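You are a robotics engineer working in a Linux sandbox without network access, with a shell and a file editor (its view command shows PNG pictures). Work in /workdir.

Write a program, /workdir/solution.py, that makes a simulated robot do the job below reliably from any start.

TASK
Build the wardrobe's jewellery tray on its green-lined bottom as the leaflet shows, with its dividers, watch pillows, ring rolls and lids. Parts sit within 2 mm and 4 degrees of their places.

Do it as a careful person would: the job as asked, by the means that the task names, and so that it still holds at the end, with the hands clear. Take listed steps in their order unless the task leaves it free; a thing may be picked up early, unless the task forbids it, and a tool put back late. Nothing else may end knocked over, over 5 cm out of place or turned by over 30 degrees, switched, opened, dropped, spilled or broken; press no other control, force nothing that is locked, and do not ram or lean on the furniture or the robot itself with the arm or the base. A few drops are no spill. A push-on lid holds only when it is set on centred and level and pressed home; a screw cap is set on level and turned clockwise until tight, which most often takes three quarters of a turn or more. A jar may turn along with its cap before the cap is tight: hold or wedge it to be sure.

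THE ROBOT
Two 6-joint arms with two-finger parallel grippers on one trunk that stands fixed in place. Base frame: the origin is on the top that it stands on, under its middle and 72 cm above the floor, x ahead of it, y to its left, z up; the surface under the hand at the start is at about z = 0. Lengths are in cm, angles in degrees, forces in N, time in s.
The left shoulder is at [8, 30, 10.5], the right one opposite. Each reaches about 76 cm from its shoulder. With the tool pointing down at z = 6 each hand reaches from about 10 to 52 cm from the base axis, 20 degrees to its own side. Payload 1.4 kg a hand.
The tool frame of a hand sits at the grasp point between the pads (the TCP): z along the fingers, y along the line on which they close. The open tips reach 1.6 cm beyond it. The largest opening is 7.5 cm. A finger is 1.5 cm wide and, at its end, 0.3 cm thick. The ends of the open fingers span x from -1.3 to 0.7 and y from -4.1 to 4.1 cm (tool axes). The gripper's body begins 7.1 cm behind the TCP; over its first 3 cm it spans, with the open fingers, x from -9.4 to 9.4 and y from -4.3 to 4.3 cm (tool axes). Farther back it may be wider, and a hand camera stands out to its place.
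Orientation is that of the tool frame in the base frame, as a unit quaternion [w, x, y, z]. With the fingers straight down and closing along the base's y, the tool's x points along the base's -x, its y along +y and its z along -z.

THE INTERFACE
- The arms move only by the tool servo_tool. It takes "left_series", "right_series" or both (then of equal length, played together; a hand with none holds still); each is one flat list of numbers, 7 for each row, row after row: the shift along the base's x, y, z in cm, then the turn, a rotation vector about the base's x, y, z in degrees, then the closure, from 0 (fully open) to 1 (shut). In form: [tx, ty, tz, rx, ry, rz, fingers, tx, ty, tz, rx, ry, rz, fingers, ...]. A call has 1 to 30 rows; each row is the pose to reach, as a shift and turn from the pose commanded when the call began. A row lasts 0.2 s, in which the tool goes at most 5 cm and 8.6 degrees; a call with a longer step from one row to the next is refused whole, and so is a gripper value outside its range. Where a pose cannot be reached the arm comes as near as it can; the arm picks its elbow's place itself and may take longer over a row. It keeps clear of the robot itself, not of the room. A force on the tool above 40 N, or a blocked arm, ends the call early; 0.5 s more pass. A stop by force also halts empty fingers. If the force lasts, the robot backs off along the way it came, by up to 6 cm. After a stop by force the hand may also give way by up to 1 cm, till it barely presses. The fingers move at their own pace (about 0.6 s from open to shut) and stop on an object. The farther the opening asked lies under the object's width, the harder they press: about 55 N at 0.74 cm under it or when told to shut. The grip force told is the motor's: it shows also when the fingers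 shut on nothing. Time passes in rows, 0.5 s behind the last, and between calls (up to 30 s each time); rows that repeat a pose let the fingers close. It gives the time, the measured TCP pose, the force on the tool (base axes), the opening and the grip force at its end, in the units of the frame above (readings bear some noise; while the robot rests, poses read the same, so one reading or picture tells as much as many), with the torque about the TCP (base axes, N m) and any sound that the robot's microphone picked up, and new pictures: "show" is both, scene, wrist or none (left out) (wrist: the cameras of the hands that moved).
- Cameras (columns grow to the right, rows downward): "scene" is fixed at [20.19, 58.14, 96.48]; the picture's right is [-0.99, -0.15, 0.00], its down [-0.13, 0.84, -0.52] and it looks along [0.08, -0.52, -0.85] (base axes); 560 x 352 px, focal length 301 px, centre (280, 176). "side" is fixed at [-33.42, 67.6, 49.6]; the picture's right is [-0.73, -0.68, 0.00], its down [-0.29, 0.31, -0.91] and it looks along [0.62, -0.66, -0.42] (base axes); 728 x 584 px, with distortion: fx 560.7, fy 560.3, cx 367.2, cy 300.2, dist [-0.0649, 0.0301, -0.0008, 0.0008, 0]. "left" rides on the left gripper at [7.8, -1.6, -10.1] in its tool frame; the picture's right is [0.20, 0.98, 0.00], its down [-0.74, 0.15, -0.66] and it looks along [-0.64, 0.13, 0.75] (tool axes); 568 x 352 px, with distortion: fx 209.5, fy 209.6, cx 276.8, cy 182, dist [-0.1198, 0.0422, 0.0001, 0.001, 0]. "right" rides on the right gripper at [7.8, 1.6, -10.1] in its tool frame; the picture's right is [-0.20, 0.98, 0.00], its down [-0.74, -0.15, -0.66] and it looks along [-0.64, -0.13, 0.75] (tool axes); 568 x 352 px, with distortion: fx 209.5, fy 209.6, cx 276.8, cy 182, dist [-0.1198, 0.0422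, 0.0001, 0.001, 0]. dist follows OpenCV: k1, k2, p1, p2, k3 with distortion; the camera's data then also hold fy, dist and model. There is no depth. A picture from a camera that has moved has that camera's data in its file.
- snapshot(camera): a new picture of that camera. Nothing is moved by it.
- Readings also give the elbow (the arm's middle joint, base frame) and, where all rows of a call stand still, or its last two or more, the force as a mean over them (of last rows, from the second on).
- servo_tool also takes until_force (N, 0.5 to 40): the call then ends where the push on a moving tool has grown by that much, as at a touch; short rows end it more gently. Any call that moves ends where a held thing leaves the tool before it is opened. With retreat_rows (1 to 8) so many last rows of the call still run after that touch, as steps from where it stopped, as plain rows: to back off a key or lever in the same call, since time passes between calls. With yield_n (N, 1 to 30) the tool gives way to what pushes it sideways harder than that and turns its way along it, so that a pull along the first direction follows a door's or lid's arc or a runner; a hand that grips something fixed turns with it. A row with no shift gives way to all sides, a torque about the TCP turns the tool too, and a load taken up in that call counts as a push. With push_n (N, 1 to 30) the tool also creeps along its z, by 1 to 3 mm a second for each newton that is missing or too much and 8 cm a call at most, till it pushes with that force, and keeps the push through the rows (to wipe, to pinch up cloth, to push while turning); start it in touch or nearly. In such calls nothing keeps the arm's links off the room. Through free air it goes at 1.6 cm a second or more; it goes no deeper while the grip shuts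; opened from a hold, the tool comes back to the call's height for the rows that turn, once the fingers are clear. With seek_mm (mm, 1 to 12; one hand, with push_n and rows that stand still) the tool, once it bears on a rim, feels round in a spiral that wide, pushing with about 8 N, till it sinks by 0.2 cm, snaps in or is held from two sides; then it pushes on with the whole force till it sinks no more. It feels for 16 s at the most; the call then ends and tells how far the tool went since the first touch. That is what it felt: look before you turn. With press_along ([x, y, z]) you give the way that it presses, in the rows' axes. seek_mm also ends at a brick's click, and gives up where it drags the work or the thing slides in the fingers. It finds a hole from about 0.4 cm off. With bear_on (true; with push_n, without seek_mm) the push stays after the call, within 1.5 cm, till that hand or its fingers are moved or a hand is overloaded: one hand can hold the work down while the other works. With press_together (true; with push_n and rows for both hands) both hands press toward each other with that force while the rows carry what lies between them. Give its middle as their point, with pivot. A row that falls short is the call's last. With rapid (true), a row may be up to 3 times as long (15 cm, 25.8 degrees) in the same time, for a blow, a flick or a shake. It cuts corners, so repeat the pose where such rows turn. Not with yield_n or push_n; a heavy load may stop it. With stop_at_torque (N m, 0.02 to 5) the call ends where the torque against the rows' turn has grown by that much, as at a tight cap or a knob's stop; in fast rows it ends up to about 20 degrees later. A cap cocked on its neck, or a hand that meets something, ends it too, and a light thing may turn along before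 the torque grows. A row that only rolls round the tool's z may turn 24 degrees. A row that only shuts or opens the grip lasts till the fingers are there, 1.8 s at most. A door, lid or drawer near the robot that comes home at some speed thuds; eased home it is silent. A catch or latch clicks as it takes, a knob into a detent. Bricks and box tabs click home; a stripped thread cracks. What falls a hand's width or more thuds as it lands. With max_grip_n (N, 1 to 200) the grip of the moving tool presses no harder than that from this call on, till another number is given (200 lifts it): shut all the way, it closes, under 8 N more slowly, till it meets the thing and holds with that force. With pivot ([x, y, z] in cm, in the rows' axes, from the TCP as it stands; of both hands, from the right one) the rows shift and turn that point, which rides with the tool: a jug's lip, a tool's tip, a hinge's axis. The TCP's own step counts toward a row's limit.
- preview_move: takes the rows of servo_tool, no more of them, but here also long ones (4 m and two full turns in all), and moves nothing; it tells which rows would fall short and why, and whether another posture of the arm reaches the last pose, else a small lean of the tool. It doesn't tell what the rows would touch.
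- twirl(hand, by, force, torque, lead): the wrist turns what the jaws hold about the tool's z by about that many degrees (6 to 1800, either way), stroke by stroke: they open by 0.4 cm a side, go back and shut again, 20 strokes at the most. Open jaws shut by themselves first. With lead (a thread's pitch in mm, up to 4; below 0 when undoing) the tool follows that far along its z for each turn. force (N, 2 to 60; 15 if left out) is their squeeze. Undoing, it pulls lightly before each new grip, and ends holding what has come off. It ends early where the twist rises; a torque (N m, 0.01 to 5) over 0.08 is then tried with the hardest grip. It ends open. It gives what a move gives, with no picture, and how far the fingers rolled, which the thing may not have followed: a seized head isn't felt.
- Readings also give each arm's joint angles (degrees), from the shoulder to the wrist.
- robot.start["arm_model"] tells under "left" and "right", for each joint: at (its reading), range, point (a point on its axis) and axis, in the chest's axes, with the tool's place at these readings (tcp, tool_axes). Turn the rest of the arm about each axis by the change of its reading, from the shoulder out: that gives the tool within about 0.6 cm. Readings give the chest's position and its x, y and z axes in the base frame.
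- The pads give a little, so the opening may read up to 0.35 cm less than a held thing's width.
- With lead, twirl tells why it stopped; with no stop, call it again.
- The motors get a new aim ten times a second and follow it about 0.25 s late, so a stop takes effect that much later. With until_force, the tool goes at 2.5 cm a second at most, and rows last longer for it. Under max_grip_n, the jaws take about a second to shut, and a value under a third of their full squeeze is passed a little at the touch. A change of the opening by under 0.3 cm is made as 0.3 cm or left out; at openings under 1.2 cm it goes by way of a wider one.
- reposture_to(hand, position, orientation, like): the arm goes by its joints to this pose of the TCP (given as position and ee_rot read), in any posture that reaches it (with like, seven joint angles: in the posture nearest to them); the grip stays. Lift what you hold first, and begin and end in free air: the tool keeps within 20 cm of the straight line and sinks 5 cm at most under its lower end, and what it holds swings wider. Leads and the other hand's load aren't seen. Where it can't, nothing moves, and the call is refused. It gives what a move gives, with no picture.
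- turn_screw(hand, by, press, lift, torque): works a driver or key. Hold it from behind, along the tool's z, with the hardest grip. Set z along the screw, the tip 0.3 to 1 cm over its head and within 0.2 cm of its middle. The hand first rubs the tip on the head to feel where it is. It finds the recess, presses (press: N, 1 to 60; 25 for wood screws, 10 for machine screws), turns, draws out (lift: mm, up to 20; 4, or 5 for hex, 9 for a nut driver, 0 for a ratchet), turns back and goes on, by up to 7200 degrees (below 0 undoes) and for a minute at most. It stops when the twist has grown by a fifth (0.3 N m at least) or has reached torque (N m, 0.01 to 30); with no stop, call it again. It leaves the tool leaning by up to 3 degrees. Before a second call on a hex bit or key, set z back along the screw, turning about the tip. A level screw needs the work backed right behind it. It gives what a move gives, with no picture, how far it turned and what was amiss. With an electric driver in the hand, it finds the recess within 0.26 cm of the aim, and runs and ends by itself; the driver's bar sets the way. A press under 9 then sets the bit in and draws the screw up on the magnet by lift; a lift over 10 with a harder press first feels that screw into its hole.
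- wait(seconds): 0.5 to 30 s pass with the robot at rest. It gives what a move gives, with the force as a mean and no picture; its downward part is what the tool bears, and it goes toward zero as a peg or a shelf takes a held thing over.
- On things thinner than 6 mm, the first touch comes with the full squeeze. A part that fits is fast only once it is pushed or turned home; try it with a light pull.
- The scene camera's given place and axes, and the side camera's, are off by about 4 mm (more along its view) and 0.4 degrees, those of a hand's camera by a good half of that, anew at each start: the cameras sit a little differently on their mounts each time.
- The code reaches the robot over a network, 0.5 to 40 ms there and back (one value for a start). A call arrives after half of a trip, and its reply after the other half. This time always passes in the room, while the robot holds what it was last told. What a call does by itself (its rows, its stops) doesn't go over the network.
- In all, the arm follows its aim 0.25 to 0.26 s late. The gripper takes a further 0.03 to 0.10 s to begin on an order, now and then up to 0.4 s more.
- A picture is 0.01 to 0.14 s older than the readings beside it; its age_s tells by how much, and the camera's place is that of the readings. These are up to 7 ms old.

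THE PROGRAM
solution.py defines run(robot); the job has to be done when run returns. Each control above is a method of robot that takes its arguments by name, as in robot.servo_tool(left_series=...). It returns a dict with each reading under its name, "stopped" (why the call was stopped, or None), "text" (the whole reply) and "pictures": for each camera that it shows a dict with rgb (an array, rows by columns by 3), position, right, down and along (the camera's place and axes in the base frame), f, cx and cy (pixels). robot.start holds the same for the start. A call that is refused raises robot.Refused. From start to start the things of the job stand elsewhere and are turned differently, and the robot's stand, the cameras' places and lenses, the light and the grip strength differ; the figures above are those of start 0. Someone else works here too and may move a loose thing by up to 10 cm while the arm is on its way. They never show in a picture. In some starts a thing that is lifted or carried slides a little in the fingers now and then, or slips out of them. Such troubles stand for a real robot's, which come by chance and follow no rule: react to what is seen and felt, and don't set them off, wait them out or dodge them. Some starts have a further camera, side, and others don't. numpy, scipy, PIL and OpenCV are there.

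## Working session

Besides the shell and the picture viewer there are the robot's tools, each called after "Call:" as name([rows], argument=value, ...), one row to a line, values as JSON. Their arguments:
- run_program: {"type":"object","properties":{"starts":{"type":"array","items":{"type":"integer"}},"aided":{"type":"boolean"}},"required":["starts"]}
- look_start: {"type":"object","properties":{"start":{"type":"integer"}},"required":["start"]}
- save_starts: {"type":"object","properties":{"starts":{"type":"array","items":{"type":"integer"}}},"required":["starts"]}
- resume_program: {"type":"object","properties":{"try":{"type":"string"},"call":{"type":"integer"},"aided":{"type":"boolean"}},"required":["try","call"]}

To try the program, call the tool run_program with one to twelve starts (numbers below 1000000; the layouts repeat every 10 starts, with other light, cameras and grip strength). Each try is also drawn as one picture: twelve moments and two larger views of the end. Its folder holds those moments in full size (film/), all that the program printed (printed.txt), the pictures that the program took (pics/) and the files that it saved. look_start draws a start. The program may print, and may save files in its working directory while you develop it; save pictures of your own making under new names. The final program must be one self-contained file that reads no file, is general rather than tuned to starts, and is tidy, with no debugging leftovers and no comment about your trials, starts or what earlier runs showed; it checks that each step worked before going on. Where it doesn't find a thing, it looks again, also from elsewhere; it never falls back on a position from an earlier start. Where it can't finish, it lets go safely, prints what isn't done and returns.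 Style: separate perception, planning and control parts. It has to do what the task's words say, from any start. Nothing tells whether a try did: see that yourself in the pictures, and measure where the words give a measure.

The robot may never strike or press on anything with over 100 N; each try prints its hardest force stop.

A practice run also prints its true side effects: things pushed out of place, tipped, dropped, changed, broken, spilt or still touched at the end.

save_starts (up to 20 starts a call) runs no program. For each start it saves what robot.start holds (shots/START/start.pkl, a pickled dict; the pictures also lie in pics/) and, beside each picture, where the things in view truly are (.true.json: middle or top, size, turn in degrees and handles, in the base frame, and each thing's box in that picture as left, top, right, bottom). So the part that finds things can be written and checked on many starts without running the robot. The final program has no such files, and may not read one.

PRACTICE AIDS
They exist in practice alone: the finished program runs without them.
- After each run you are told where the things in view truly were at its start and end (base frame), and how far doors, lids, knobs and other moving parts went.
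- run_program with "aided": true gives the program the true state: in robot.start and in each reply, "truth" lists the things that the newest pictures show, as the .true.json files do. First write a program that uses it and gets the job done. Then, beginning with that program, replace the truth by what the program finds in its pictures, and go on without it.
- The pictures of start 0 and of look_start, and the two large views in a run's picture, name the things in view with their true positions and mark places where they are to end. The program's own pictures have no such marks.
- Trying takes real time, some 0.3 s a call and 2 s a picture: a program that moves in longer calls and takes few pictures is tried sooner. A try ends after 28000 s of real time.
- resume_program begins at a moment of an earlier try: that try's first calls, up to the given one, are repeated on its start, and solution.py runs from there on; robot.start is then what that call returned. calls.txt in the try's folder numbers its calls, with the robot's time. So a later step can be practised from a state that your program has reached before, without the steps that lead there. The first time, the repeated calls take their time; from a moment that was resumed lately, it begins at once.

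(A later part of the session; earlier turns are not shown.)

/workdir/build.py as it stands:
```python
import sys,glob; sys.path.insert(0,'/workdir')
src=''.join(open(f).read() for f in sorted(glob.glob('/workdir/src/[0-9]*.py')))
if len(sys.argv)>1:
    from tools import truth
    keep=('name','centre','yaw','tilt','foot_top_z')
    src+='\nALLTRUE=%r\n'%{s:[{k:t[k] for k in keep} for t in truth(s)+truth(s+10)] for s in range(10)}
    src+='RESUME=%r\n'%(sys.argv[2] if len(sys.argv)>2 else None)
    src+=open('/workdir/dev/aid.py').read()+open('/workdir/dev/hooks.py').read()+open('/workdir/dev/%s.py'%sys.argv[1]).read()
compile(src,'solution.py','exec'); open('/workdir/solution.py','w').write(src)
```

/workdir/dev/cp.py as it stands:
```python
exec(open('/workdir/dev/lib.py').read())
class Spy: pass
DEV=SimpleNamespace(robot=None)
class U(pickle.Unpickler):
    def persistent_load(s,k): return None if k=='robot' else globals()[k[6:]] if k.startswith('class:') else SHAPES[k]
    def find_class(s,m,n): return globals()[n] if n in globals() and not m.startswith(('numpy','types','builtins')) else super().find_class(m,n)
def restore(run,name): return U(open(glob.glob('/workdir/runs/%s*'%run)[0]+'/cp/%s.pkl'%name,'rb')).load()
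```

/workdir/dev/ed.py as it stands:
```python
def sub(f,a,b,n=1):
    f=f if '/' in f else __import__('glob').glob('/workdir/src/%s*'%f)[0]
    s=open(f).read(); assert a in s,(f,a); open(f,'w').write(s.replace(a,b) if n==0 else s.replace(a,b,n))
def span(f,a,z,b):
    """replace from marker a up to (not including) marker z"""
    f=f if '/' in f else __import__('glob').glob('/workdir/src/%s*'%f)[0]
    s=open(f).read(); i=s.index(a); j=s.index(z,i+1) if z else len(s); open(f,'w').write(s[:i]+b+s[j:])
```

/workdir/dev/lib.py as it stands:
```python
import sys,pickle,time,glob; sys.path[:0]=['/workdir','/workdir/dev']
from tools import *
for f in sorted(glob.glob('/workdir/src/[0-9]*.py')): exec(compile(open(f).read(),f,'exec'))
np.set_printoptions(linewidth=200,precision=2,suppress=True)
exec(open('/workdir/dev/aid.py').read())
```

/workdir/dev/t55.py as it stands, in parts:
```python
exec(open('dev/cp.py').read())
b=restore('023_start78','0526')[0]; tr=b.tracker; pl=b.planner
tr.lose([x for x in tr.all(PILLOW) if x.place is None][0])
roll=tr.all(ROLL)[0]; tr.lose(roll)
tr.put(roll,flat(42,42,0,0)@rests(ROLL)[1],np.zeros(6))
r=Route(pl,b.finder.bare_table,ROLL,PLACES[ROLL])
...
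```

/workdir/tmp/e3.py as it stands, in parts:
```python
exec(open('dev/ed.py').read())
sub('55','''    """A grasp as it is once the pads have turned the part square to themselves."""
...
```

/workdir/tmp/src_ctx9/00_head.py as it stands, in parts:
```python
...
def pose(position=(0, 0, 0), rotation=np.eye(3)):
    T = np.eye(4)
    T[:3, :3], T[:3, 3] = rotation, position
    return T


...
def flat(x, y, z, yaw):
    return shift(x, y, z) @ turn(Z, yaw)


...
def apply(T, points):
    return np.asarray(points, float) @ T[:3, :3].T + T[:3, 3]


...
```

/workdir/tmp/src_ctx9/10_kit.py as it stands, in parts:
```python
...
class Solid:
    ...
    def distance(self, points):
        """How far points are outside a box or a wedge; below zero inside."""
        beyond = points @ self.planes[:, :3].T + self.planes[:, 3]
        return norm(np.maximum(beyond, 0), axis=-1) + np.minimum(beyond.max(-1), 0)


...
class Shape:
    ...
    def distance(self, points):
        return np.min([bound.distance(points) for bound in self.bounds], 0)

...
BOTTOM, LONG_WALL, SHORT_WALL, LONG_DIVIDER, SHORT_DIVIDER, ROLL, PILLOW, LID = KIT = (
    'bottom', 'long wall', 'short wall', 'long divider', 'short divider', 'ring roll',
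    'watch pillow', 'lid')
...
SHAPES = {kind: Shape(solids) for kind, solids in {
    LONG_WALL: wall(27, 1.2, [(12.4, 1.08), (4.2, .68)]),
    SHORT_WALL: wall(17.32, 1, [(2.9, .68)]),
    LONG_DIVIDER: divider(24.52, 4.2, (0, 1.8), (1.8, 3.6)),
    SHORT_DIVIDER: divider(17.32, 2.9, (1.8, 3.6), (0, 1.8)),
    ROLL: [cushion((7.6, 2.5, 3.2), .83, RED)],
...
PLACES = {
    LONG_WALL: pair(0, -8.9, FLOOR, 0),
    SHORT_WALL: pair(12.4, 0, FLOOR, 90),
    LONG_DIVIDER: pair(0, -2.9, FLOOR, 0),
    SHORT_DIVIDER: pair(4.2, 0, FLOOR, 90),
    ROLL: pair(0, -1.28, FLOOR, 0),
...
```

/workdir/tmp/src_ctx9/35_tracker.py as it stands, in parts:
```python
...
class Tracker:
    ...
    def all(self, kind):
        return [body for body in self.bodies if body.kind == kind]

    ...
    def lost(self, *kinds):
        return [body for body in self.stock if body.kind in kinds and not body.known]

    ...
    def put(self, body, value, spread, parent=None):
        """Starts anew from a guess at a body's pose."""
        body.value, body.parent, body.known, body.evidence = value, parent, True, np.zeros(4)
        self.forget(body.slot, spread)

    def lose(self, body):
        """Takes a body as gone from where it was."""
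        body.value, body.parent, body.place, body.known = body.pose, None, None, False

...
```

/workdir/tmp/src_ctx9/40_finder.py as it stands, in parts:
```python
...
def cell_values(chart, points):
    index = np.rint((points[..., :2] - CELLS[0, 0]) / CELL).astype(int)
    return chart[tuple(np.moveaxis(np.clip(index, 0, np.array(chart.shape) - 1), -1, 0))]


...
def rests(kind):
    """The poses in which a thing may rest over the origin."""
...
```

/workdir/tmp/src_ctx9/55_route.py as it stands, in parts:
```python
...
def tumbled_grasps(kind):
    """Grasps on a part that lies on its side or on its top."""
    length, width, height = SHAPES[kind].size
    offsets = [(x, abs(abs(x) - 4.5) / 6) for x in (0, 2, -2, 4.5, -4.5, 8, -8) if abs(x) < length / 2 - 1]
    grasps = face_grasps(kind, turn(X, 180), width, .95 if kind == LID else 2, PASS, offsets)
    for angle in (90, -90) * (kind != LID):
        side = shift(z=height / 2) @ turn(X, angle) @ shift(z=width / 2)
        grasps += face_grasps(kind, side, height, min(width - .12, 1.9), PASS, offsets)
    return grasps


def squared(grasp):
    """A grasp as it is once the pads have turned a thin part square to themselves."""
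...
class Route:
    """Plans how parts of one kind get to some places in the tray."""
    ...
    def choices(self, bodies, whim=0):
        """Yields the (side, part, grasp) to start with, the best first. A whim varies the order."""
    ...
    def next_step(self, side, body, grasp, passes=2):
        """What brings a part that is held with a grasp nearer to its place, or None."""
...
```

```bash
cd /workdir && grep -n "def rests" -A22 src/40_finder.py && cat > dev/t56.py <<'EOF'
exec(open('dev/cp.py').read())
b=restore('023_start78','0526')[0]; tr=b.tracker; pl=b.planner
tr.lose([x for x in tr.all(PILLOW) if x.place is None][0])
kind={'r':ROLL,'p':PILLOW,'l':LID}[sys.argv[1]]
body=tr.all(kind)[0] if tr.all(kind) else tr.lost(kind)[0]
if kind==ROLL:
    for x in tr.all(ROLL): tr.lose(x)
tr.lose(body)
rng=np.random.default_rng(1); n=0
while n<int(sys.argv[2]):
    x,y,yaw=rng.uniform((10,-55,-180),(52,55,180)); k=1+rng.integers(len(rests(kind))-1)
    T=flat(x,y,0,yaw)@rests(kind)[k]
    if pl.distance(apply(T,SHAPES[kind].skin)).min()<3 or min(np.hypot(x-8,y-30),np.hypot(x-8,y+30))<17 or not cell_values(b.finder.bare_table,T[None,:3,3])[0]: continue
    n+=1; tr.put(body,T,np.zeros(6))
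    t=time.time(); r=Route(pl,b.finder.bare_table,kind,PLACES[kind]); c=next(r.choices([body]),None)
    head='%d %d %d rest%d z%s'%(x,y,yaw,k,T[Z,:3].round())
    if c:
        s=r.next_step(c[0],body,squared(c[2])); print(head,c[0],c[2].use,c[2].pose[:3,3].round(1),s.action,s.grasp and (s.grasp.use,s.grasp.pose[:3,3].round(1)),'%.0fs'%(time.time()-t),flush=True)
    else: print(head,'NONE','%.0fs'%(time.time()-t),flush=True)
    tr.lose(body)
EOF
python build.py && (timeout 500 python dev/t56.py r 12 > tmp/r.txt & timeout 500 python dev/t56.py l 10 > tmp/l.txt; wait; cat tmp/r.txt tmp/l.txt)
```

```text
196:def rests(kind):
197-    """The poses in which a thing may rest over the origin."""
198-    size = SHAPES[kind].size
199-    on_side = shift(z=size[Y] / 2) @ turn(X, 90) @ shift(z=-size[Z] / 2)
200-    if kind in BOARDS + CUSHIONS:
201-        return [np.eye(4), on_side]
202-    return [shift(z=.2 * (kind == BOTTOM))]
203-
204-
205-def ways_round(shape):
206-    """The four half turns, or none, that leave a thing's outline as it is."""
207-    about = pose(shape.middle)
208-    return [np.eye(4)] + [about @ turn(axis, 180) @ inv(about) for axis in (Z, X, Y)]
209-
210-
211-def like_before(body, T):
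212-    """Of the poses that look like T, the one that is upright and heads as the body did."""
213-    ways = ways_round(body.shape)[:4 if body.kind in BOARDS + CUSHIONS else 2]
214-    return max((T @ way for way in ways), key=lambda W: 9 * W[Z, Z] + W[:3, X] @ body.value[:3, X])
215-
216-
217-def mark_evidence(body, T, view, others):
218-    """How much a view speaks for a board's grooves, notches and holes being where they are in
50 24 14 rest1 z[0. 1. 0.] NONE 28s
11 3 -14 rest1 z[0. 1. 0.] right pass [2.  0.9 1.6] pass ('stand', array([-2. ,  0. ,  3.1])) 3s
34 -26 122 rest1 z[0. 1. 0.] right pass [-2.   0.9  1.6] pass ('stand', array([ 2. , -0. ,  3.1])) 7s
43 -33 108 rest1 z[0. 1. 0.] right pass [-2.   0.9  1.6] pass ('stand', array([ 2. , -0. ,  3.1])) 7s
46 41 -10 rest1 z[0. 1. 0.] NONE 34s
44 42 57 rest1 z[0. 1. 0.] NONE 30s
39 -35 -37 rest1 z[0. 1. 0.] right pass [2.  0.9 1.6] pass ('stand', array([-2. ,  0. ,  3.1])) 4s
23 -20 27 rest1 z[0. 1. 0.] right pass [2.  0.9 1.6] pass ('stand', array([-2. ,  0. ,  3.1])) 3s
50 30 104 rest1 z[0. 1. 0.] left pass [-2.   0.9  1.6] pass ('stand', array([ 2. , -0. ,  3.1])) 5s
30 -31 -132 rest1 z[0. 1. 0.] right pass [-2.   0.9  1.6] pass ('stand', array([ 2. , -0. ,  3.1])) 7s
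40 -24 -131 rest1 z[0. 1. 0.] right pass [-2.   0.9  1.6] pass ('stand', array([ 2. , -0. ,  3.1])) 7s
50 32 61 rest1 z[0. 1. 0.] left pass [-2.   0.9  1.6] pass ('stand', array([ 2. , -0. ,  3.1])) 15sTraceback (most recent call last):
  File "/workdir/dev/t56.py", line 11, in <module>
    x,y,yaw=rng.uniform((10,-55,-180),(52,55,180)); k=1+rng.integers(len(rests(kind))-1)
                                                        ~~~~~~~~~~~~^^^^^^^^^^^^^^^^^^^^
  File "numpy/random/_generator.pyx", line 677, in numpy.random._generator.Generator.integers
  File "numpy/random/_bounded_integers.pyx", line 1334, in numpy.random._bounded_integers._rand_int64
ValueError: high <= 0
```

```bash
cd /workdir && cat src/40_finder.py
```

```text
# ======================================================================================
# Perception: finding things anywhere on the table
# ======================================================================================

CELL = .5
CELLS = np.dstack(np.mgrid[-20:90:CELL, -95:95:CELL])

# How dark the leaflet's print is, from 0 to 9, in rows from its top.
LEAFLET_PRINT = '''
    43333233223210000000  31112211112100110001  35875136531544215542  32464134521345112441
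    22222212322121200000  24665256642565300000  22343223422334100000  11137653111127666300
    11278977111127887400  22223452212126666311'''.split()


def cell_values(chart, points):
    index = np.rint((points[..., :2] - CELLS[0, 0]) / CELL).astype(int)
    return chart[tuple(np.moveaxis(np.clip(index, 0, np.array(chart.shape) - 1), -1, 0))]


def blend(views, images, z=0, normal=(0, 0, 1)):
    """Sums an image of each view over the cells at a height; close views along a normal count
    most."""
    points, total = np.dstack([CELLS, np.full(CELLS.shape[:2], z)]), 0
    for view, image in zip(views, images):
        rays = view.pose[:3, 3] - points
        weight = view.shows(points) * view.focal[0] * (rays @ normal) / (rays ** 2).sum(2)
        total = total + np.maximum(weight, 0)[..., None] * sample(image, view.project(points)[0])
    return total


def find_table(views):
    """The cells within the table's outline, and those where its cool, bare top shows."""
    images = [np.dstack([view.materials[..., TABLE] * (view.warmth < .06),
                         1 - view.materials[..., UNKNOWN]]) for view in views]
    cool, seen = cv2.split(blend(views, images))
    bare = ndimage.binary_opening(cool > .6 * seen + .1, iterations=3)
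    bare = ndimage.binary_propagation(bare & (np.abs(CELLS - (25, 0)) < (30, 45)).all(2), mask=bare)
    spans = []
    for counts in (bare.sum(1), (bare & (CELLS[..., X] < 50)).sum(0)):
        wide = counts > .4 * counts.max()
        spans.append((wide.cumsum() > 2) & (wide[::-1].cumsum()[::-1] > 2))
    return np.outer(*spans), bare & np.outer(*spans)


def find_leaflet(views, table):
    """The pose, facing the robot, in which the leaflet's print best matches the views, or None."""
    ink = np.array([list(row) for row in LEAFLET_PRINT], float)
    ink = (ink - ink.mean()) / ink.std() / ink.size
    width, depth, height = SHAPES[LEAFLET].size
    images = [np.dstack([np.minimum(view.light, 1), np.ones_like(view.light)]) for view in views]
    cells, yaws = CELLS[::2, ::2][table[::2, ::2]], np.arange(-135, -44, 3)
    sums = np.zeros((3, len(yaws), len(cells)))
    for row, z in zip(ink, height * (1 - (np.arange(len(ink)) + .5) / len(ink))):
        light, seen = cv2.split(cv2.GaussianBlur(blend(views, images, z, (-.77, 0, .64)), (0, 0), 1.5))
        chart = (light + .15) / (seen + .2)
        spots = grid(width * ((np.arange(len(row)) + .5) / len(row) - .5), [.837 * z - depth / 2], [0])
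        for index, yaw in enumerate(yaws):
            values = cell_values(chart, cells[:, None] + apply(turn(Z, yaw), spots)[:, :2])
            sums[:, index] += values @ row, values.sum(1) / ink.size, (values ** 2).sum(1) / ink.size
    score = -sums[0] / np.sqrt(sums[2] - sums[1] ** 2 + .003)
    index, cell = np.unravel_index(score.argmax(), score.shape)
    return flat(*cells[cell], 0, yaws[index]) if score.max() > .5 else None


@cache
def probes(shape, count):
    """Rows of point, normal times area, and material, spread evenly over a thing's faces."""
    faces, rows = shape.size.prod() / shape.size, []
    for axis, sign in itertools.product(range(3), (-1, 1)):
        number = int(count / 2 * (.85 * faces[axis] / faces.sum() + .05))
        shares = np.full((number, 3), .5)
        shares[:, np.arange(3) != axis] = \
            np.c_[np.arange(number) / number + .5 / number, np.arange(number) * .618034 + .3] % 1
        normal = sign * np.eye(3)[axis]
        eye = shape.middle + 3e3 * normal
        rays = shape.low + shares * shape.size - eye
        depth, thing, material, _ = cast(eye, rays, alone(shape, np.eye(4)))
        rows.append(np.c_[eye + depth[:, None] * rays,
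                          np.tile(faces[axis] / number * normal, (number, 1)), material][thing == 0])
    return np.random.default_rng(0).permutation(np.vstack(rows))


class Witness:
    """What one view shows that the known things do not account for; the view's pose may be off
    by some slack, in pixels."""
    STRIDE = 2

    def __init__(self, view, table, bodies, slack):
        self.view, self.eye, uv = view, view.pose[:3, 3], view.pixels(self.STRIDE)
        self.width, self.rays = uv.shape[1], view.rays(uv).astype(np.float32)
        odds = sample(view.materials, uv)
        seen = odds @ LOOKS
        seen[..., CREAM] += (1 - odds.sum(2)) * (sample(view.warmth[..., None], uv)[..., 0] > .12)
        nearby = ndimage.maximum_filter(seen, (1 + slack, 1 + slack, 1))
        self.seen, self.nearby = (np.float16(a).reshape(len(self.rays), -1) for a in (seen, nearby))
        self.depth = self.eye[Z] / np.maximum(-self.rays[:, Z], .01)
        on_table = cell_values(table, self.eye + self.depth[:, None] * self.rays)
        self.expected = np.where(on_table, TABLE, UNKNOWN)
        self.depth[~view.clear[tuple(uv.reshape(-1, 2).astype(int).T[::-1])]] = 0
        self.include(bodies)

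    def include(self, bodies):
        """Takes further things as known. Then reckons for each pixel what speaks for each material
        being there, what speaks against it, and whether the pixel can tell."""
        for body in bodies:
            depth, _, material, _ = cast(self.eye, self.rays, alone(body.shape, body.pose))
            front = (material >= 0) & (depth < self.depth)
            self.depth[front], self.expected[front] = depth[front], material[front]
        explained = np.take_along_axis(self.seen, self.expected[:, None], 1)
        pro = (.7 * self.seen + .3 * self.nearby) * (1 - .7 * explained)
        contra = (1 - self.nearby) * (.3 + 2.7 * explained)
        tells = (self.expected[:, None] != np.arange(UNKNOWN + 1)) \
            & (self.expected[:, None] != UNKNOWN)
        self.gains = np.stack([pro * tells, contra * tells, tells], -1).astype(np.float16)

    def gain(self, points, materials):
        """The gains at points, less where the view is coarse and none where they are hidden."""
        uv, depth = self.view.project(points)
        u, v = np.moveaxis((np.clip(uv, 0, self.view.size - 2) / self.STRIDE + .25).astype(int), -1, 0)
        pixel = v * self.width + u
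        shows = self.view.inside(uv, 2) & (depth > 2) & (depth < self.depth[pixel] + .5)
        sharpness = np.minimum(1, self.view.focal[0] / np.maximum(depth, 2) / 6)
        return self.gains[pixel, materials] * (shows * sharpness)[..., None]


SEATED, AT_REST, TUMBLED = range(3)     # how a thing may lie


class Search:
    """Seeks the pose in which one more thing of a kind explains the most of some views."""

    def __init__(self, kind, shape, how, witnesses, rng):
        self.kind, self.shape, self.how, self.witnesses, self.rng = kind, shape, how, witnesses, rng
        self.probes = probes(shape, 600 if how == SEATED else 200).astype(np.float32)
        if how == SEATED:       # in a holder or the tray, parts hide all but each other's tops
            self.probes = self.probes[(self.probes[:, Z] > shape.high[Z] - 1) | (self.probes[:, 5] > 0)]

    def gains(self, poses, which=slice(None)):
        """For each pose the areas in all views that speak for it, against it, and that can tell."""
        rows, total = self.probes[which], np.zeros((len(poses), 3))
        points = apply_each(poses.astype(np.float32), rows[:, :3])
        middles = apply_each(poses, self.shape.middle[None])[:, 0]
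        for witness in self.witnesses:
            uv, depth = witness.view.project(middles)
            near = np.flatnonzero(witness.view.inside(uv, -60) & (depth > 2))
            rays = witness.eye - middles[near]
            rays = (rays[:, None] @ poses[near, :3, :3])[:, 0] / norm(rays, axis=1)[:, None]
            area = np.maximum(rays @ rows[:, 3:6].T, 0) * np.where(rows[:, 6] == BRASS, 6, 1)
            total[near] += (area[:, None] @ witness.gain(points[near], rows[:, 6].astype(int)))[:, 0]
        return total

    def scatter(self, rest, table, count=3000):
        """Poses like a given one, slid and turned to where the thing's colour is unexplained."""
        core = self.shape.solids[{BOTTOM: 1, LID: -1}.get(self.kind, 0)]
        cells = CELLS[::2, ::2][table[::2, ::2]]
        points = np.c_[cells, np.full(len(cells), apply(rest, core.cloud)[:, Z].mean())]
        pro, contra, _ = sum(witness.gain(points, core.material) for witness in self.witnesses).T
        anchors = cells[pro > .5 * contra + .2]
        if not len(anchors):
            return []
        poses = np.tile(rest, (count, 1, 1))
        poses[:, X, 3] += core.high[X] * self.rng.uniform(-.6, .6, count)
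        poses = turn(Z, self.rng.uniform(0, 360, count)) @ poses
        poses[:, :2, 3] += self.rng.choice(anchors, count)
        return poses

    def climb(self, poses, spread):
        """Improves the best poses by ever smaller random steps, keeping ever fewer of them."""
        poses = poses[np.argsort(self.gains(poses, slice(40)) @ (-1, .15, 0))[:64]]
        for scale, kept in zip(np.geomspace(1, .08, 10), (48, 32, 16, 12, 8, 6, 4, 3, 2, 1)):
            steps = scale * np.array(spread) * self.rng.normal(size=(len(poses), 9 + 60 // kept, 6))
            steps[:, 0] = 0
            tried = (poses @ pose(self.shape.middle))[:, None].repeat(steps.shape[1], 1)
            turns = Rotation.from_rotvec(steps[..., 3:].reshape(-1, 3), degrees=True).as_matrix()
            tried[..., :3, :3] = turns.reshape(len(poses), -1, 3, 3) @ tried[..., :3, :3]
            tried[..., :3, 3] += steps[..., :3]
            tried = tried @ pose(-self.shape.middle)
            gain = self.gains(tried.reshape(-1, 4, 4), slice(90 if kept > 10 else None))
            gain = gain.reshape(len(poses), -1, 3) @ (1, -min(1, .25 / scale), 0)
            poses = tried[np.arange(len(poses)), gain.argmax(1)][np.argsort(-gain.max(1))[:kept]]
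        return poses[0]

    def match(self, T):
        pro, contra, most = self.gains(T[None])[0]
        if self.kind == LID and self.gains(T[None], self.probes[:, 6] == BRASS)[0] @ (1, 0, -.25) < 0:
            pro = 0
        return Match(pro - contra, most, T)


# A pose, the area that it explains in all views, and the most that it could.
Match = namedtuple('Match', 'gain most pose')


def rests(kind):
    """The poses in which a thing may rest over the origin."""
    size = SHAPES[kind].size
    on_side = shift(z=size[Y] / 2) @ turn(X, 90) @ shift(z=-size[Z] / 2)
    if kind in BOARDS + CUSHIONS:
        return [np.eye(4), on_side]
    return [shift(z=.2 * (kind == BOTTOM))]


def ways_round(shape):
    """The four half turns, or none, that leave a thing's outline as it is."""
    about = pose(shape.middle)
    return [np.eye(4)] + [about @ turn(axis, 180) @ inv(about) for axis in (Z, X, Y)]


def like_before(body, T):
    """Of the poses that look like T, the one that is upright and heads as the body did."""
    ways = ways_round(body.shape)[:4 if body.kind in BOARDS + CUSHIONS else 2]
    return max((T @ way for way in ways), key=lambda W: 9 * W[Z, Z] + W[:3, X] @ body.value[:3, X])


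def mark_evidence(body, T, view, others):
    """How much a view speaks for a board's grooves, notches and holes being where they are in
    pose T: they should look different from the wood beside them."""
    points, normals = apply(T, MARKS[body.kind][:, :3]), MARKS[body.kind][:, 3:] @ T[:3, :3].T
    inward = -np.sign(MARKS[body.kind][:, :1]) * T[:3, X]
    rays = view.pose[:3, 3] - points
    lines = points[:, None] + np.array([-.2, 0, .2, 1.3, 1.7])[:, None] * inward[:, None]
    uv, depth = view.project(lines)
    scene = Scene([(b.shape, b.pose) for b in others] + view.robot.things, view.robot.balls)
    free = cast(view.pose[:3, 3], -rays, scene)[0] > .98
    facing = np.clip((rays * normals).sum(1) / norm(rays, axis=1) - .2, 0, .5)
    weight = free * view.inside(uv).all(1) * (depth.min(1) > 2) * facing \
        * np.clip(norm(uv[:, 3] - uv[:, 1], axis=1) / 1.3 - 2, 0, 8)
    colours = sample(view.rgb, uv) + 8
    beside = colours[:, 3:].mean(1, keepdims=True)
    contrast = (norm(colours[:, :3] - beside, axis=2) / norm(beside, axis=2)).max(1)
    return weight @ (np.minimum(contrast, .45) - .2)


class Finder:
    """Keeps the tracker's list of things complete and true."""

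    LANDMARKS = (BOTTOM, *CUSHIONS, *HOLDERS)

    def __init__(self, tracker):
        self.tracker, self.rng = tracker, np.random.default_rng(0)
        self.table = self.bare_table = None

    def within(self, reach):
        """The table's cells that are no farther than this from an arm's base."""
        return self.table & np.any([norm(CELLS - hand.chain.base[:2], axis=2) < reach
                                    for hand in self.tracker.hands.values()], 0)

    def witnesses(self, views, rough=False):
        return [Witness(view, self.within(72), self.tracker.resting,
                        14 if rough and view.camera in SIDES else 2) for view in views]

    def overlaps(self, shape, T, how):
        """Whether a shape in a pose would stand in the way of a known thing."""
        core = apply(T, shape.middle + .7 * (shape.skin - shape.middle))
        sole = core * (1, 1, 0) + (0, 0, max(0, apply(T, shape.skin)[:, Z].min()) + .3)
        points = np.vstack([core, sole]) if how == AT_REST else core
        return core[:, Z].min() < -.4 or any(
            how != SEATED and body.shape.distance(apply(inv(body.pose), points)).min() < -.25
            or body.kind in PLACES and shape.distance(apply(inv(T), body.middle)) < .3
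            for body in self.tracker.bodies)

    def starts(self, search):
        """Groups of poses from which to seek a thing, and how far to stray from them."""
        kind, length = search.kind, search.shape.size[X]
        if search.how == SEATED:
            poses = [holder.pose @ shift(0, y, SLOT_FLOOR) for y in SLOTS
                     for holder in self.tracker.all(HELD_IN.get(kind))]
            poses += [tray.pose @ place for tray in self.tracker.all(BOTTOM) for place in PLACES[kind]]
            free = [T for T in poses if not self.overlaps(search.shape, T, SEATED)]
            return [np.array(free)], (.3, .3, 0, 0, 0, 1)
        slide, swing = 1 + length / 20, 3 + 100 / length
        if search.how == AT_REST:
            return [search.scatter(rest, self.within(62)) for rest in rests(kind)], \
                (slide, slide, 0, 0, 0, swing)
        tumbled = rests(kind) + [shift(z=2) @ turn(X, 160)] * (kind == LID)
        return [search.scatter(shift(z=z) @ rest, self.within(62)) for rest in tumbled
                for z in (1, 3, 5)], (slide, slide, 1, 2 * swing, 2 * swing, swing)

    def locate(self, search):
        """The best match from each group of starts."""
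        groups, spread = self.starts(search) if self.tracker.lost(search.kind) else ([], None)
        return [search.match(search.climb(poses, spread)) for poses in groups if len(poses)]

    def merit(self, search, match):
        """How much a match is to be preferred to others; nothing if it does not convince."""
        size = search.shape.size
        least = 2 if search.how == SEATED else .25 * size.prod() / size.min()
        if match.gain < max(least, .4 * match.most) or self.overlaps(search.shape, match.pose, search.how):
            return 0
        return match.gain ** 2 / match.most * (1.1 if is_upright(match.pose) else 1) \
            * (.7 if search.how == TUMBLED else 1)

    def find(self, views, kinds, hows, rough=False):
        """Looks for the lost things of some kinds. Takes the best match of all first, and seeks
        anew wherever that has explained what another match was drawn to."""
        witnesses = self.witnesses(views, rough) if self.tracker.lost(*kinds) else []
        searches = [Search(kind, self.tracker.whole(kind), how, witnesses, self.rng)
                    for kind in kinds for how in hows]
        found = {search: self.locate(search) for search in searches}
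        while options := [(merit, search, match) for search in searches for match in found[search]
                          if (merit := self.merit(search, match))]:
            _, best, match = max(options, key=lambda option: option[0])
            body, doubt = self.tracker.lost(best.kind)[0], 1 if rough else .4
            uneven = .2 if best.kind == BOTTOM else {SEATED: .03, AT_REST: .1, TUMBLED: .6}[best.how]
            swing = 6 if best.kind in HOLDERS else doubt * (3 + 50 / body.shape.size[X])
            self.tracker.put(body, like_before(body, match.pose),
                             (doubt, doubt, uneven, 5 * uneven, 5 * uneven, swing))
            for witness in witnesses:
                witness.include([b for b in self.tracker.resting if body in (b, b.parent)])
            for search in searches:
                if search.kind == best.kind or search.how == SEATED and best.kind in BOARDS or any(
                        search.match(old.pose).gain < old.gain - .1 * old.most for old in found[search]):
                    found[search] = self.locate(search)

    def turn_right(self, body, views):
        """Turns a board's model to the way round that its marks have shown so far. Tells whether
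        that is another way than before."""
        ways, others = ways_round(body.shape), [b for b in self.tracker.resting if b is not body]
        body.evidence += [sum(mark_evidence(body, body.pose @ way, view, others) for view in views)
                          for way in ways]
        best = body.evidence[:2 if body.kind == SHORT_WALL or is_upright(body.pose) else 4].argmax()
        body.value, body.evidence = body.value @ ways[best], body.evidence[np.arange(4) ^ best]
        return best > 0

    def glance(self, views):
        """Finds the table and the leaflet on it."""
        self.table, self.bare_table = find_table(views)
        if (T := find_leaflet(views, self.table)) is not None:
            self.tracker.put(next(b for b in self.tracker.stock if b.kind == LEAFLET), T, np.zeros(6))

    def first_look(self, views):
        """Finds some landmarks roughly, only to set the cameras right by them."""
        self.glance(views)
        self.find(views, self.LANDMARKS, [AT_REST], rough=True)
        self.tracker.review(views)
        for body in self.tracker.bodies:
            self.tracker.lose(body)
        self.glance(views)

    def sift(self, views, least):
        """Fits everything to the views, and loses the things of whose edges less than a share
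        shows. Tells whether there were any. A cushion's edges do not show in its cell."""
        tracker, support = self.tracker, self.tracker.review(views)
        for body in tracker.resting:
            seen = pooled([support[b] for b in support if body in (b, b.parent)])
            body.support = seen
            share = .3 if body.kind in HOLDERS else least
            missing = max(seen.expected * (share - seen.share),
                          seen.expected_along * (share - .15 - seen.share_along))
            if missing > 4 and (body.kind not in CUSHIONS or tracker.seat_of(body) is None):
                tracker.lose(body)
        return len(tracker.bodies) < len(support)

    def take_stock(self, views, hows):
        """Looks for all things that are lost, and again for those that then fit badly."""
        unsure = self.tracker.lost(*BOARDS)
        for least in (.6, .5, .4):
            if self.tracker.lost(*self.LANDMARKS):
                self.find(views, (BOTTOM, *HOLDERS), [AT_REST])
                self.find(views, CUSHIONS, [SEATED, *hows])
                self.tracker.review(views)
            self.find(views, BOARDS, [SEATED])
            self.find(views, (*BOARDS, LID), [SEATED, *hows])
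            if not self.sift(views, least):
                break
        for body in unsure:
            if body.known:
                self.turn_right(body, views)
```

```bash
cd /workdir && cat > tmp/e.py <<'EOF'
exec(open('dev/ed.py').read())
sub('55',"""    offsets = [(x, abs(abs(x) - 4.5) / 6) for x in (0, 2, -2, 4.5, -4.5, 8, -8) if abs(x) < length / 2 - 1]
""","""    offsets = [(x, abs(abs(x) - 4.5) / 6) for x in (0, 2, -2, 2.7, -2.7, 4.5, -4.5, 8, -8)
               if abs(x) < length / 2 - 1]
""")
EOF
python tmp/e.py; python build.py && timeout 500 python dev/t56.py r 12
```

```text
50 24 14 rest1 z[0. 1. 0.] NONE 33s
11 3 -14 rest1 z[0. 1. 0.] right pass [2.7 0.9 1.6] pass ('stand', array([-2. ,  0. ,  3.1])) 4s
34 -26 122 rest1 z[0. 1. 0.] right pass [-2.7  0.9  1.6] pass ('stand', array([ 2. , -0. ,  3.1])) 7s
43 -33 108 rest1 z[0. 1. 0.] right pass [-2.7  0.9  1.6] pass ('stand', array([ 2. , -0. ,  3.1])) 7s
46 41 -10 rest1 z[0. 1. 0.] NONE 43s
44 42 57 rest1 z[0. 1. 0.] NONE 43s
39 -35 -37 rest1 z[0. 1. 0.] right pass [2.7 0.9 1.6] pass ('stand', array([-2. ,  0. ,  3.1])) 4s
23 -20 27 rest1 z[0. 1. 0.] right pass [2.7 0.9 1.6] pass ('stand', array([-2. ,  0. ,  3.1])) 3s
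50 30 104 rest1 z[0. 1. 0.] left pass [-2.7  0.9  1.6] pass ('stand', array([ 2. , -0. ,  3.1])) 15s
30 -31 -132 rest1 z[0. 1. 0.] right pass [-2.7  0.9  1.6] pass ('stand', array([ 2. , -0. ,  3.1])) 7s
40 -24 -131 rest1 z[0. 1. 0.] right pass [-2.7  0.9  1.6] pass ('stand', array([ 2. , -0. ,  3.1])) 7s
50 32 61 rest1 z[0. 1. 0.] left pass [-2.7  0.9  1.6] pass ('stand', array([ 2. , -0. ,  3.1])) 29s
```

```bash
cd /workdir && cp tmp/src_ctx9/55_route.py src/55_route.py && python build.py && sed -i 's/flat(42,42,0,0)/flat(50,24,0,14)/' dev/t55.py && timeout 550 python dev/t55.py | grep -E "pick|HO" | head -60
```

```text
[-2.   0.9  1.6] x [1.  0.2 0. ] z [ 0. -0. -1.]  HO [ 2.  -0.   3.1] [ 0.  0. -1.] 0.5
[-2.   0.9  1.6] x [1.  0.2 0.2] z [ 0.2  0.  -1. ]  HO [ 2.  -0.   3.1] [ 0.  0. -1.] 0.6
[-2.   0.9  1.6] x [0.9 0.2 0.3] z [ 0.3  0.1 -0.9]  HO [ 2.  -0.   3.1] [ 0.  0. -1.] 0.7
[-2.   0.9  1.6] x [0.8 0.2 0.5] z [ 0.5  0.1 -0.9]  HO [ 2.  -0.   3.1] [ 0.  0. -1.] 0.7
[-2.   0.9  1.6] x [0.7 0.2 0.6] z [ 0.6  0.2 -0.8]  HO [ 2.  -0.   3.1] [ 0.  0. -1.] 0.8
[0.  0.9 1.6] x [-1.  -0.2 -0. ] z [-0.  0. -1.] pick  1.2
[0.  0.9 1.6] x [-1.  -0.2 -0.2] z [ 0.2  0.  -1. ] pick  1.2
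[0.  0.9 1.6] x [-0.9 -0.2 -0.3] z [ 0.3  0.1 -0.9] pick  1.3
[-2.   0.9  1.6] x [-1.  -0.2 -0. ] z [-0.  0. -1.] pick  1.2
[-2.   0.9  1.6] x [-1.  -0.2 -0.2] z [ 0.2  0.  -1. ] pick  1.2
[-2.   0.9  1.6] x [-0.9 -0.2 -0.3] z [ 0.3  0.1 -0.9] pick  1.2
[2.  0.9 1.6] x [-1.  -0.2 -0.2] z [ 0.2  0.  -1. ] pick  1.2
[2.  0.9 1.6] x [-0.9 -0.2  0.3] z [-0.3 -0.1 -0.9]  HO [-2.   0.   3.1] [ 0.5  0.  -0.9] 0.8
[2.  0.9 1.6] x [-0.9 -0.2 -0.3] z [ 0.3  0.1 -0.9] pick  1.1
[2.  0.9 1.6] x [-0.8 -0.2  0.5] z [-0.5 -0.1 -0.9]  HO [-2.   0.   3.1] [ 0.2 -0.  -1. ] 0.6
[2.  0.9 1.6] x [-0.8 -0.2 -0.5] z [ 0.5  0.1 -0.9] pick  1.2
[2.  0.9 1.6] x [-0.7 -0.2  0.6] z [-0.6 -0.2 -0.8]  HO [-2.   0.   3.1] [ 0.2 -0.  -1. ] 0.4
```

```bash
cd /workdir && cat dev/t22.py | head -30; (timeout 570 python dev/t10.py 0 1 2 3 4 5 6 7 8 9 > tmp/t10.txt 2>&1 & timeout 570 python dev/t22.py 40 41 42 43 44 45 46 47 48 49 > tmp/t22.txt 2>&1; wait; cut -c1-330 tmp/t10.txt; cut -c1-250 tmp/t22.txt)
```

```text
exec(open('/workdir/dev/lib.py').read())
import os
lose=Tracker.lose
def lost(tr,b):
    if hasattr(b,'support'): print('     lose',short(b.kind),'(%.1f,%d,z%.1f)'%body_error(b,things),'%d/%.2f,%d/%.2f'%b.support)
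    lose(tr,b)
Tracker.lose=lost
for s in map(int,sys.argv[1:]):
    tr,views,things=survey_views(s,'NOSIDE' not in os.environ); t0=time.time()
    F=Finder(tr); F.first_look(views); F.take_stock(views,[AT_REST]); F.glance(views)
    def err(b):
        e=body_error(b,things); return '' if e[0]<.9 and (e[1]<3 or not is_upright(b.pose) and e[1]>177) and abs(e[2])<.4 or e[0]==99 or 0 else '(%.1f,%d,z%.1f)'%e
    print(s,'side' in tr.cameras,'%.0fs'%(time.time()-t0),*['%s%s %s %s'%('' if b.known else 'LOST:',short(b.kind),'%d/%.2f,%d/%.2f'%b.support if b.known else '',err(b) if b.known else '') for b in tr.stock if 'ALL' in os.environ or not b.known or err(b) or b.kind in PLACES and b.support.share<.72],flush=True)
    if 'PIC' in os.environ: sheet([draw(v,1) for v in views if v.camera!='side'],3,'/workdir/tmp/a%d.png'%s)
0 8s OK lwa:L0 lwa:L0 swa:R0 swa:R0>(16,-50,-76) swa:R10 ldi:L0 ldi:L0 sdi:R0 sdi:R0 rro:R0 rro:R0 wpi:L10 wpi:L20 lli:R0 lli:R0
1 8s OK lwa:R0 lwa:R10 swa:R0 swa:R10 ldi:L0 ldi:L20 sdi:R0 sdi:R0 rro:R0 rro:R0 wpi:L16>(22,38,3) wpi:L0 wpi:L20>(17,4,33) wpi:R10 lli:R0 lli:R0
2 8s OK lwa:L0 lwa:L0>(14,56,-70) lwa:L0 swa:R0 swa:L0 ldi:L0 ldi:L0 sdi:R10 sdi:L10 rro:L0 rro:R30 wpi:L0 wpi:L16>(16,59,-167) wpi:L0 lli:L0 lli:L30
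3 7s OK lwa:R0 lwa:L30 swa:R0 swa:R0 ldi:R0 ldi:R0 sdi:R0 sdi:R0 rro:R0 rro:R10 wpi:R0 wpi:R40 lli:R0 lli:R0
4 7s OK lwa:L0 lwa:L0 swa:L0 PULLL[-7.  0.] swa:L30 ldi:L0 ldi:L0 sdi:L0 sdi:L10 rro:L30 rro:R0>(14,-11,13) rro:L0 wpi:L0 wpi:R20>(14,12,4) wpi:L10 lli:L0 lli:L30
5 7s OK lwa:L0 lwa:L0 swa:L10 swa:L10 ldi:L0 ldi:L0 sdi:L10 sdi:L20 rro:R10>(16,0,-92) rro:L0 rro:R30>(17,0,152) rro:L0 wpi:L0 wpi:L30 lli:L0 lli:R0>(17,0,-14) lli:L0
6 12s OK lwa:L0 lwa:L0>HR0>(45,-16,103) lwa:L30 swa:L0 swa:L0 ldi:L0 ldi:L0 sdi:L0 sdi:L0 rro:R0>(14,7,-6) rro:L0 rro:R8>(13,10,165) rro:L0 wpi:L10 wpi:L10 lli:L0 lli:L0
7 10s OK lwa:L0 lwa:L0>(13,55,108) lwa:L0 swa:L0 PULLL[-2.5 -1.5] swa:R0>(12,-4,28) swa:L20 ldi:L0 ldi:L0 sdi:L0 sdi:L10 rro:L0 rro:R0>(15,-2,-79) rro:L0 wpi:L10 wpi:L30>(14,-4,-150) wpi:L10 lli:L0 lli:L40>(13,52,98) lli:L0
8 11s OK lwa:L0 lwa:L8>(4,10,163) lwa:L0 swa:L0 swa:L0 ldi:L0 ldi:L0 sdi:L0 sdi:L0 rro:R0>(12,0,102) rro:L0 rro:R0>(12,0,102) rro:L0 wpi:L10 wpi:L34>(43,43,-82) wpi:L0 lli:L0 lli:R30
9 11s OK lwa:L0>(41,41,103) lwa:L0 lwa:L0>(41,41,103) lwa:L0 swa:L0 swa:R0>(32,-33,109) swa:R20 ldi:L0 ldi:L0 sdi:L10 sdi:L20 rro:R0>(11,1,-102) rro:L0 rro:R0>(12,5,120) rro:L0 wpi:L0 wpi:L10 lli:L0 lli:R20>(10,4,42) lli:L0
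40 True 80s lle 0/0.00,0/0.00 (1.1,0,z0.0)
     lose wpi (1.0,50,z0.6) 119/0.41,61/0.48
41 True 77s
42 True 67s
43 True 65s
44 True 72s lle 0/0.00,0/0.00 (1.0,0,z0.0)
45 True 65s
46 True 64s
```

```bash
cd /workdir && python build.py run_full
```

```text
(no output)
```

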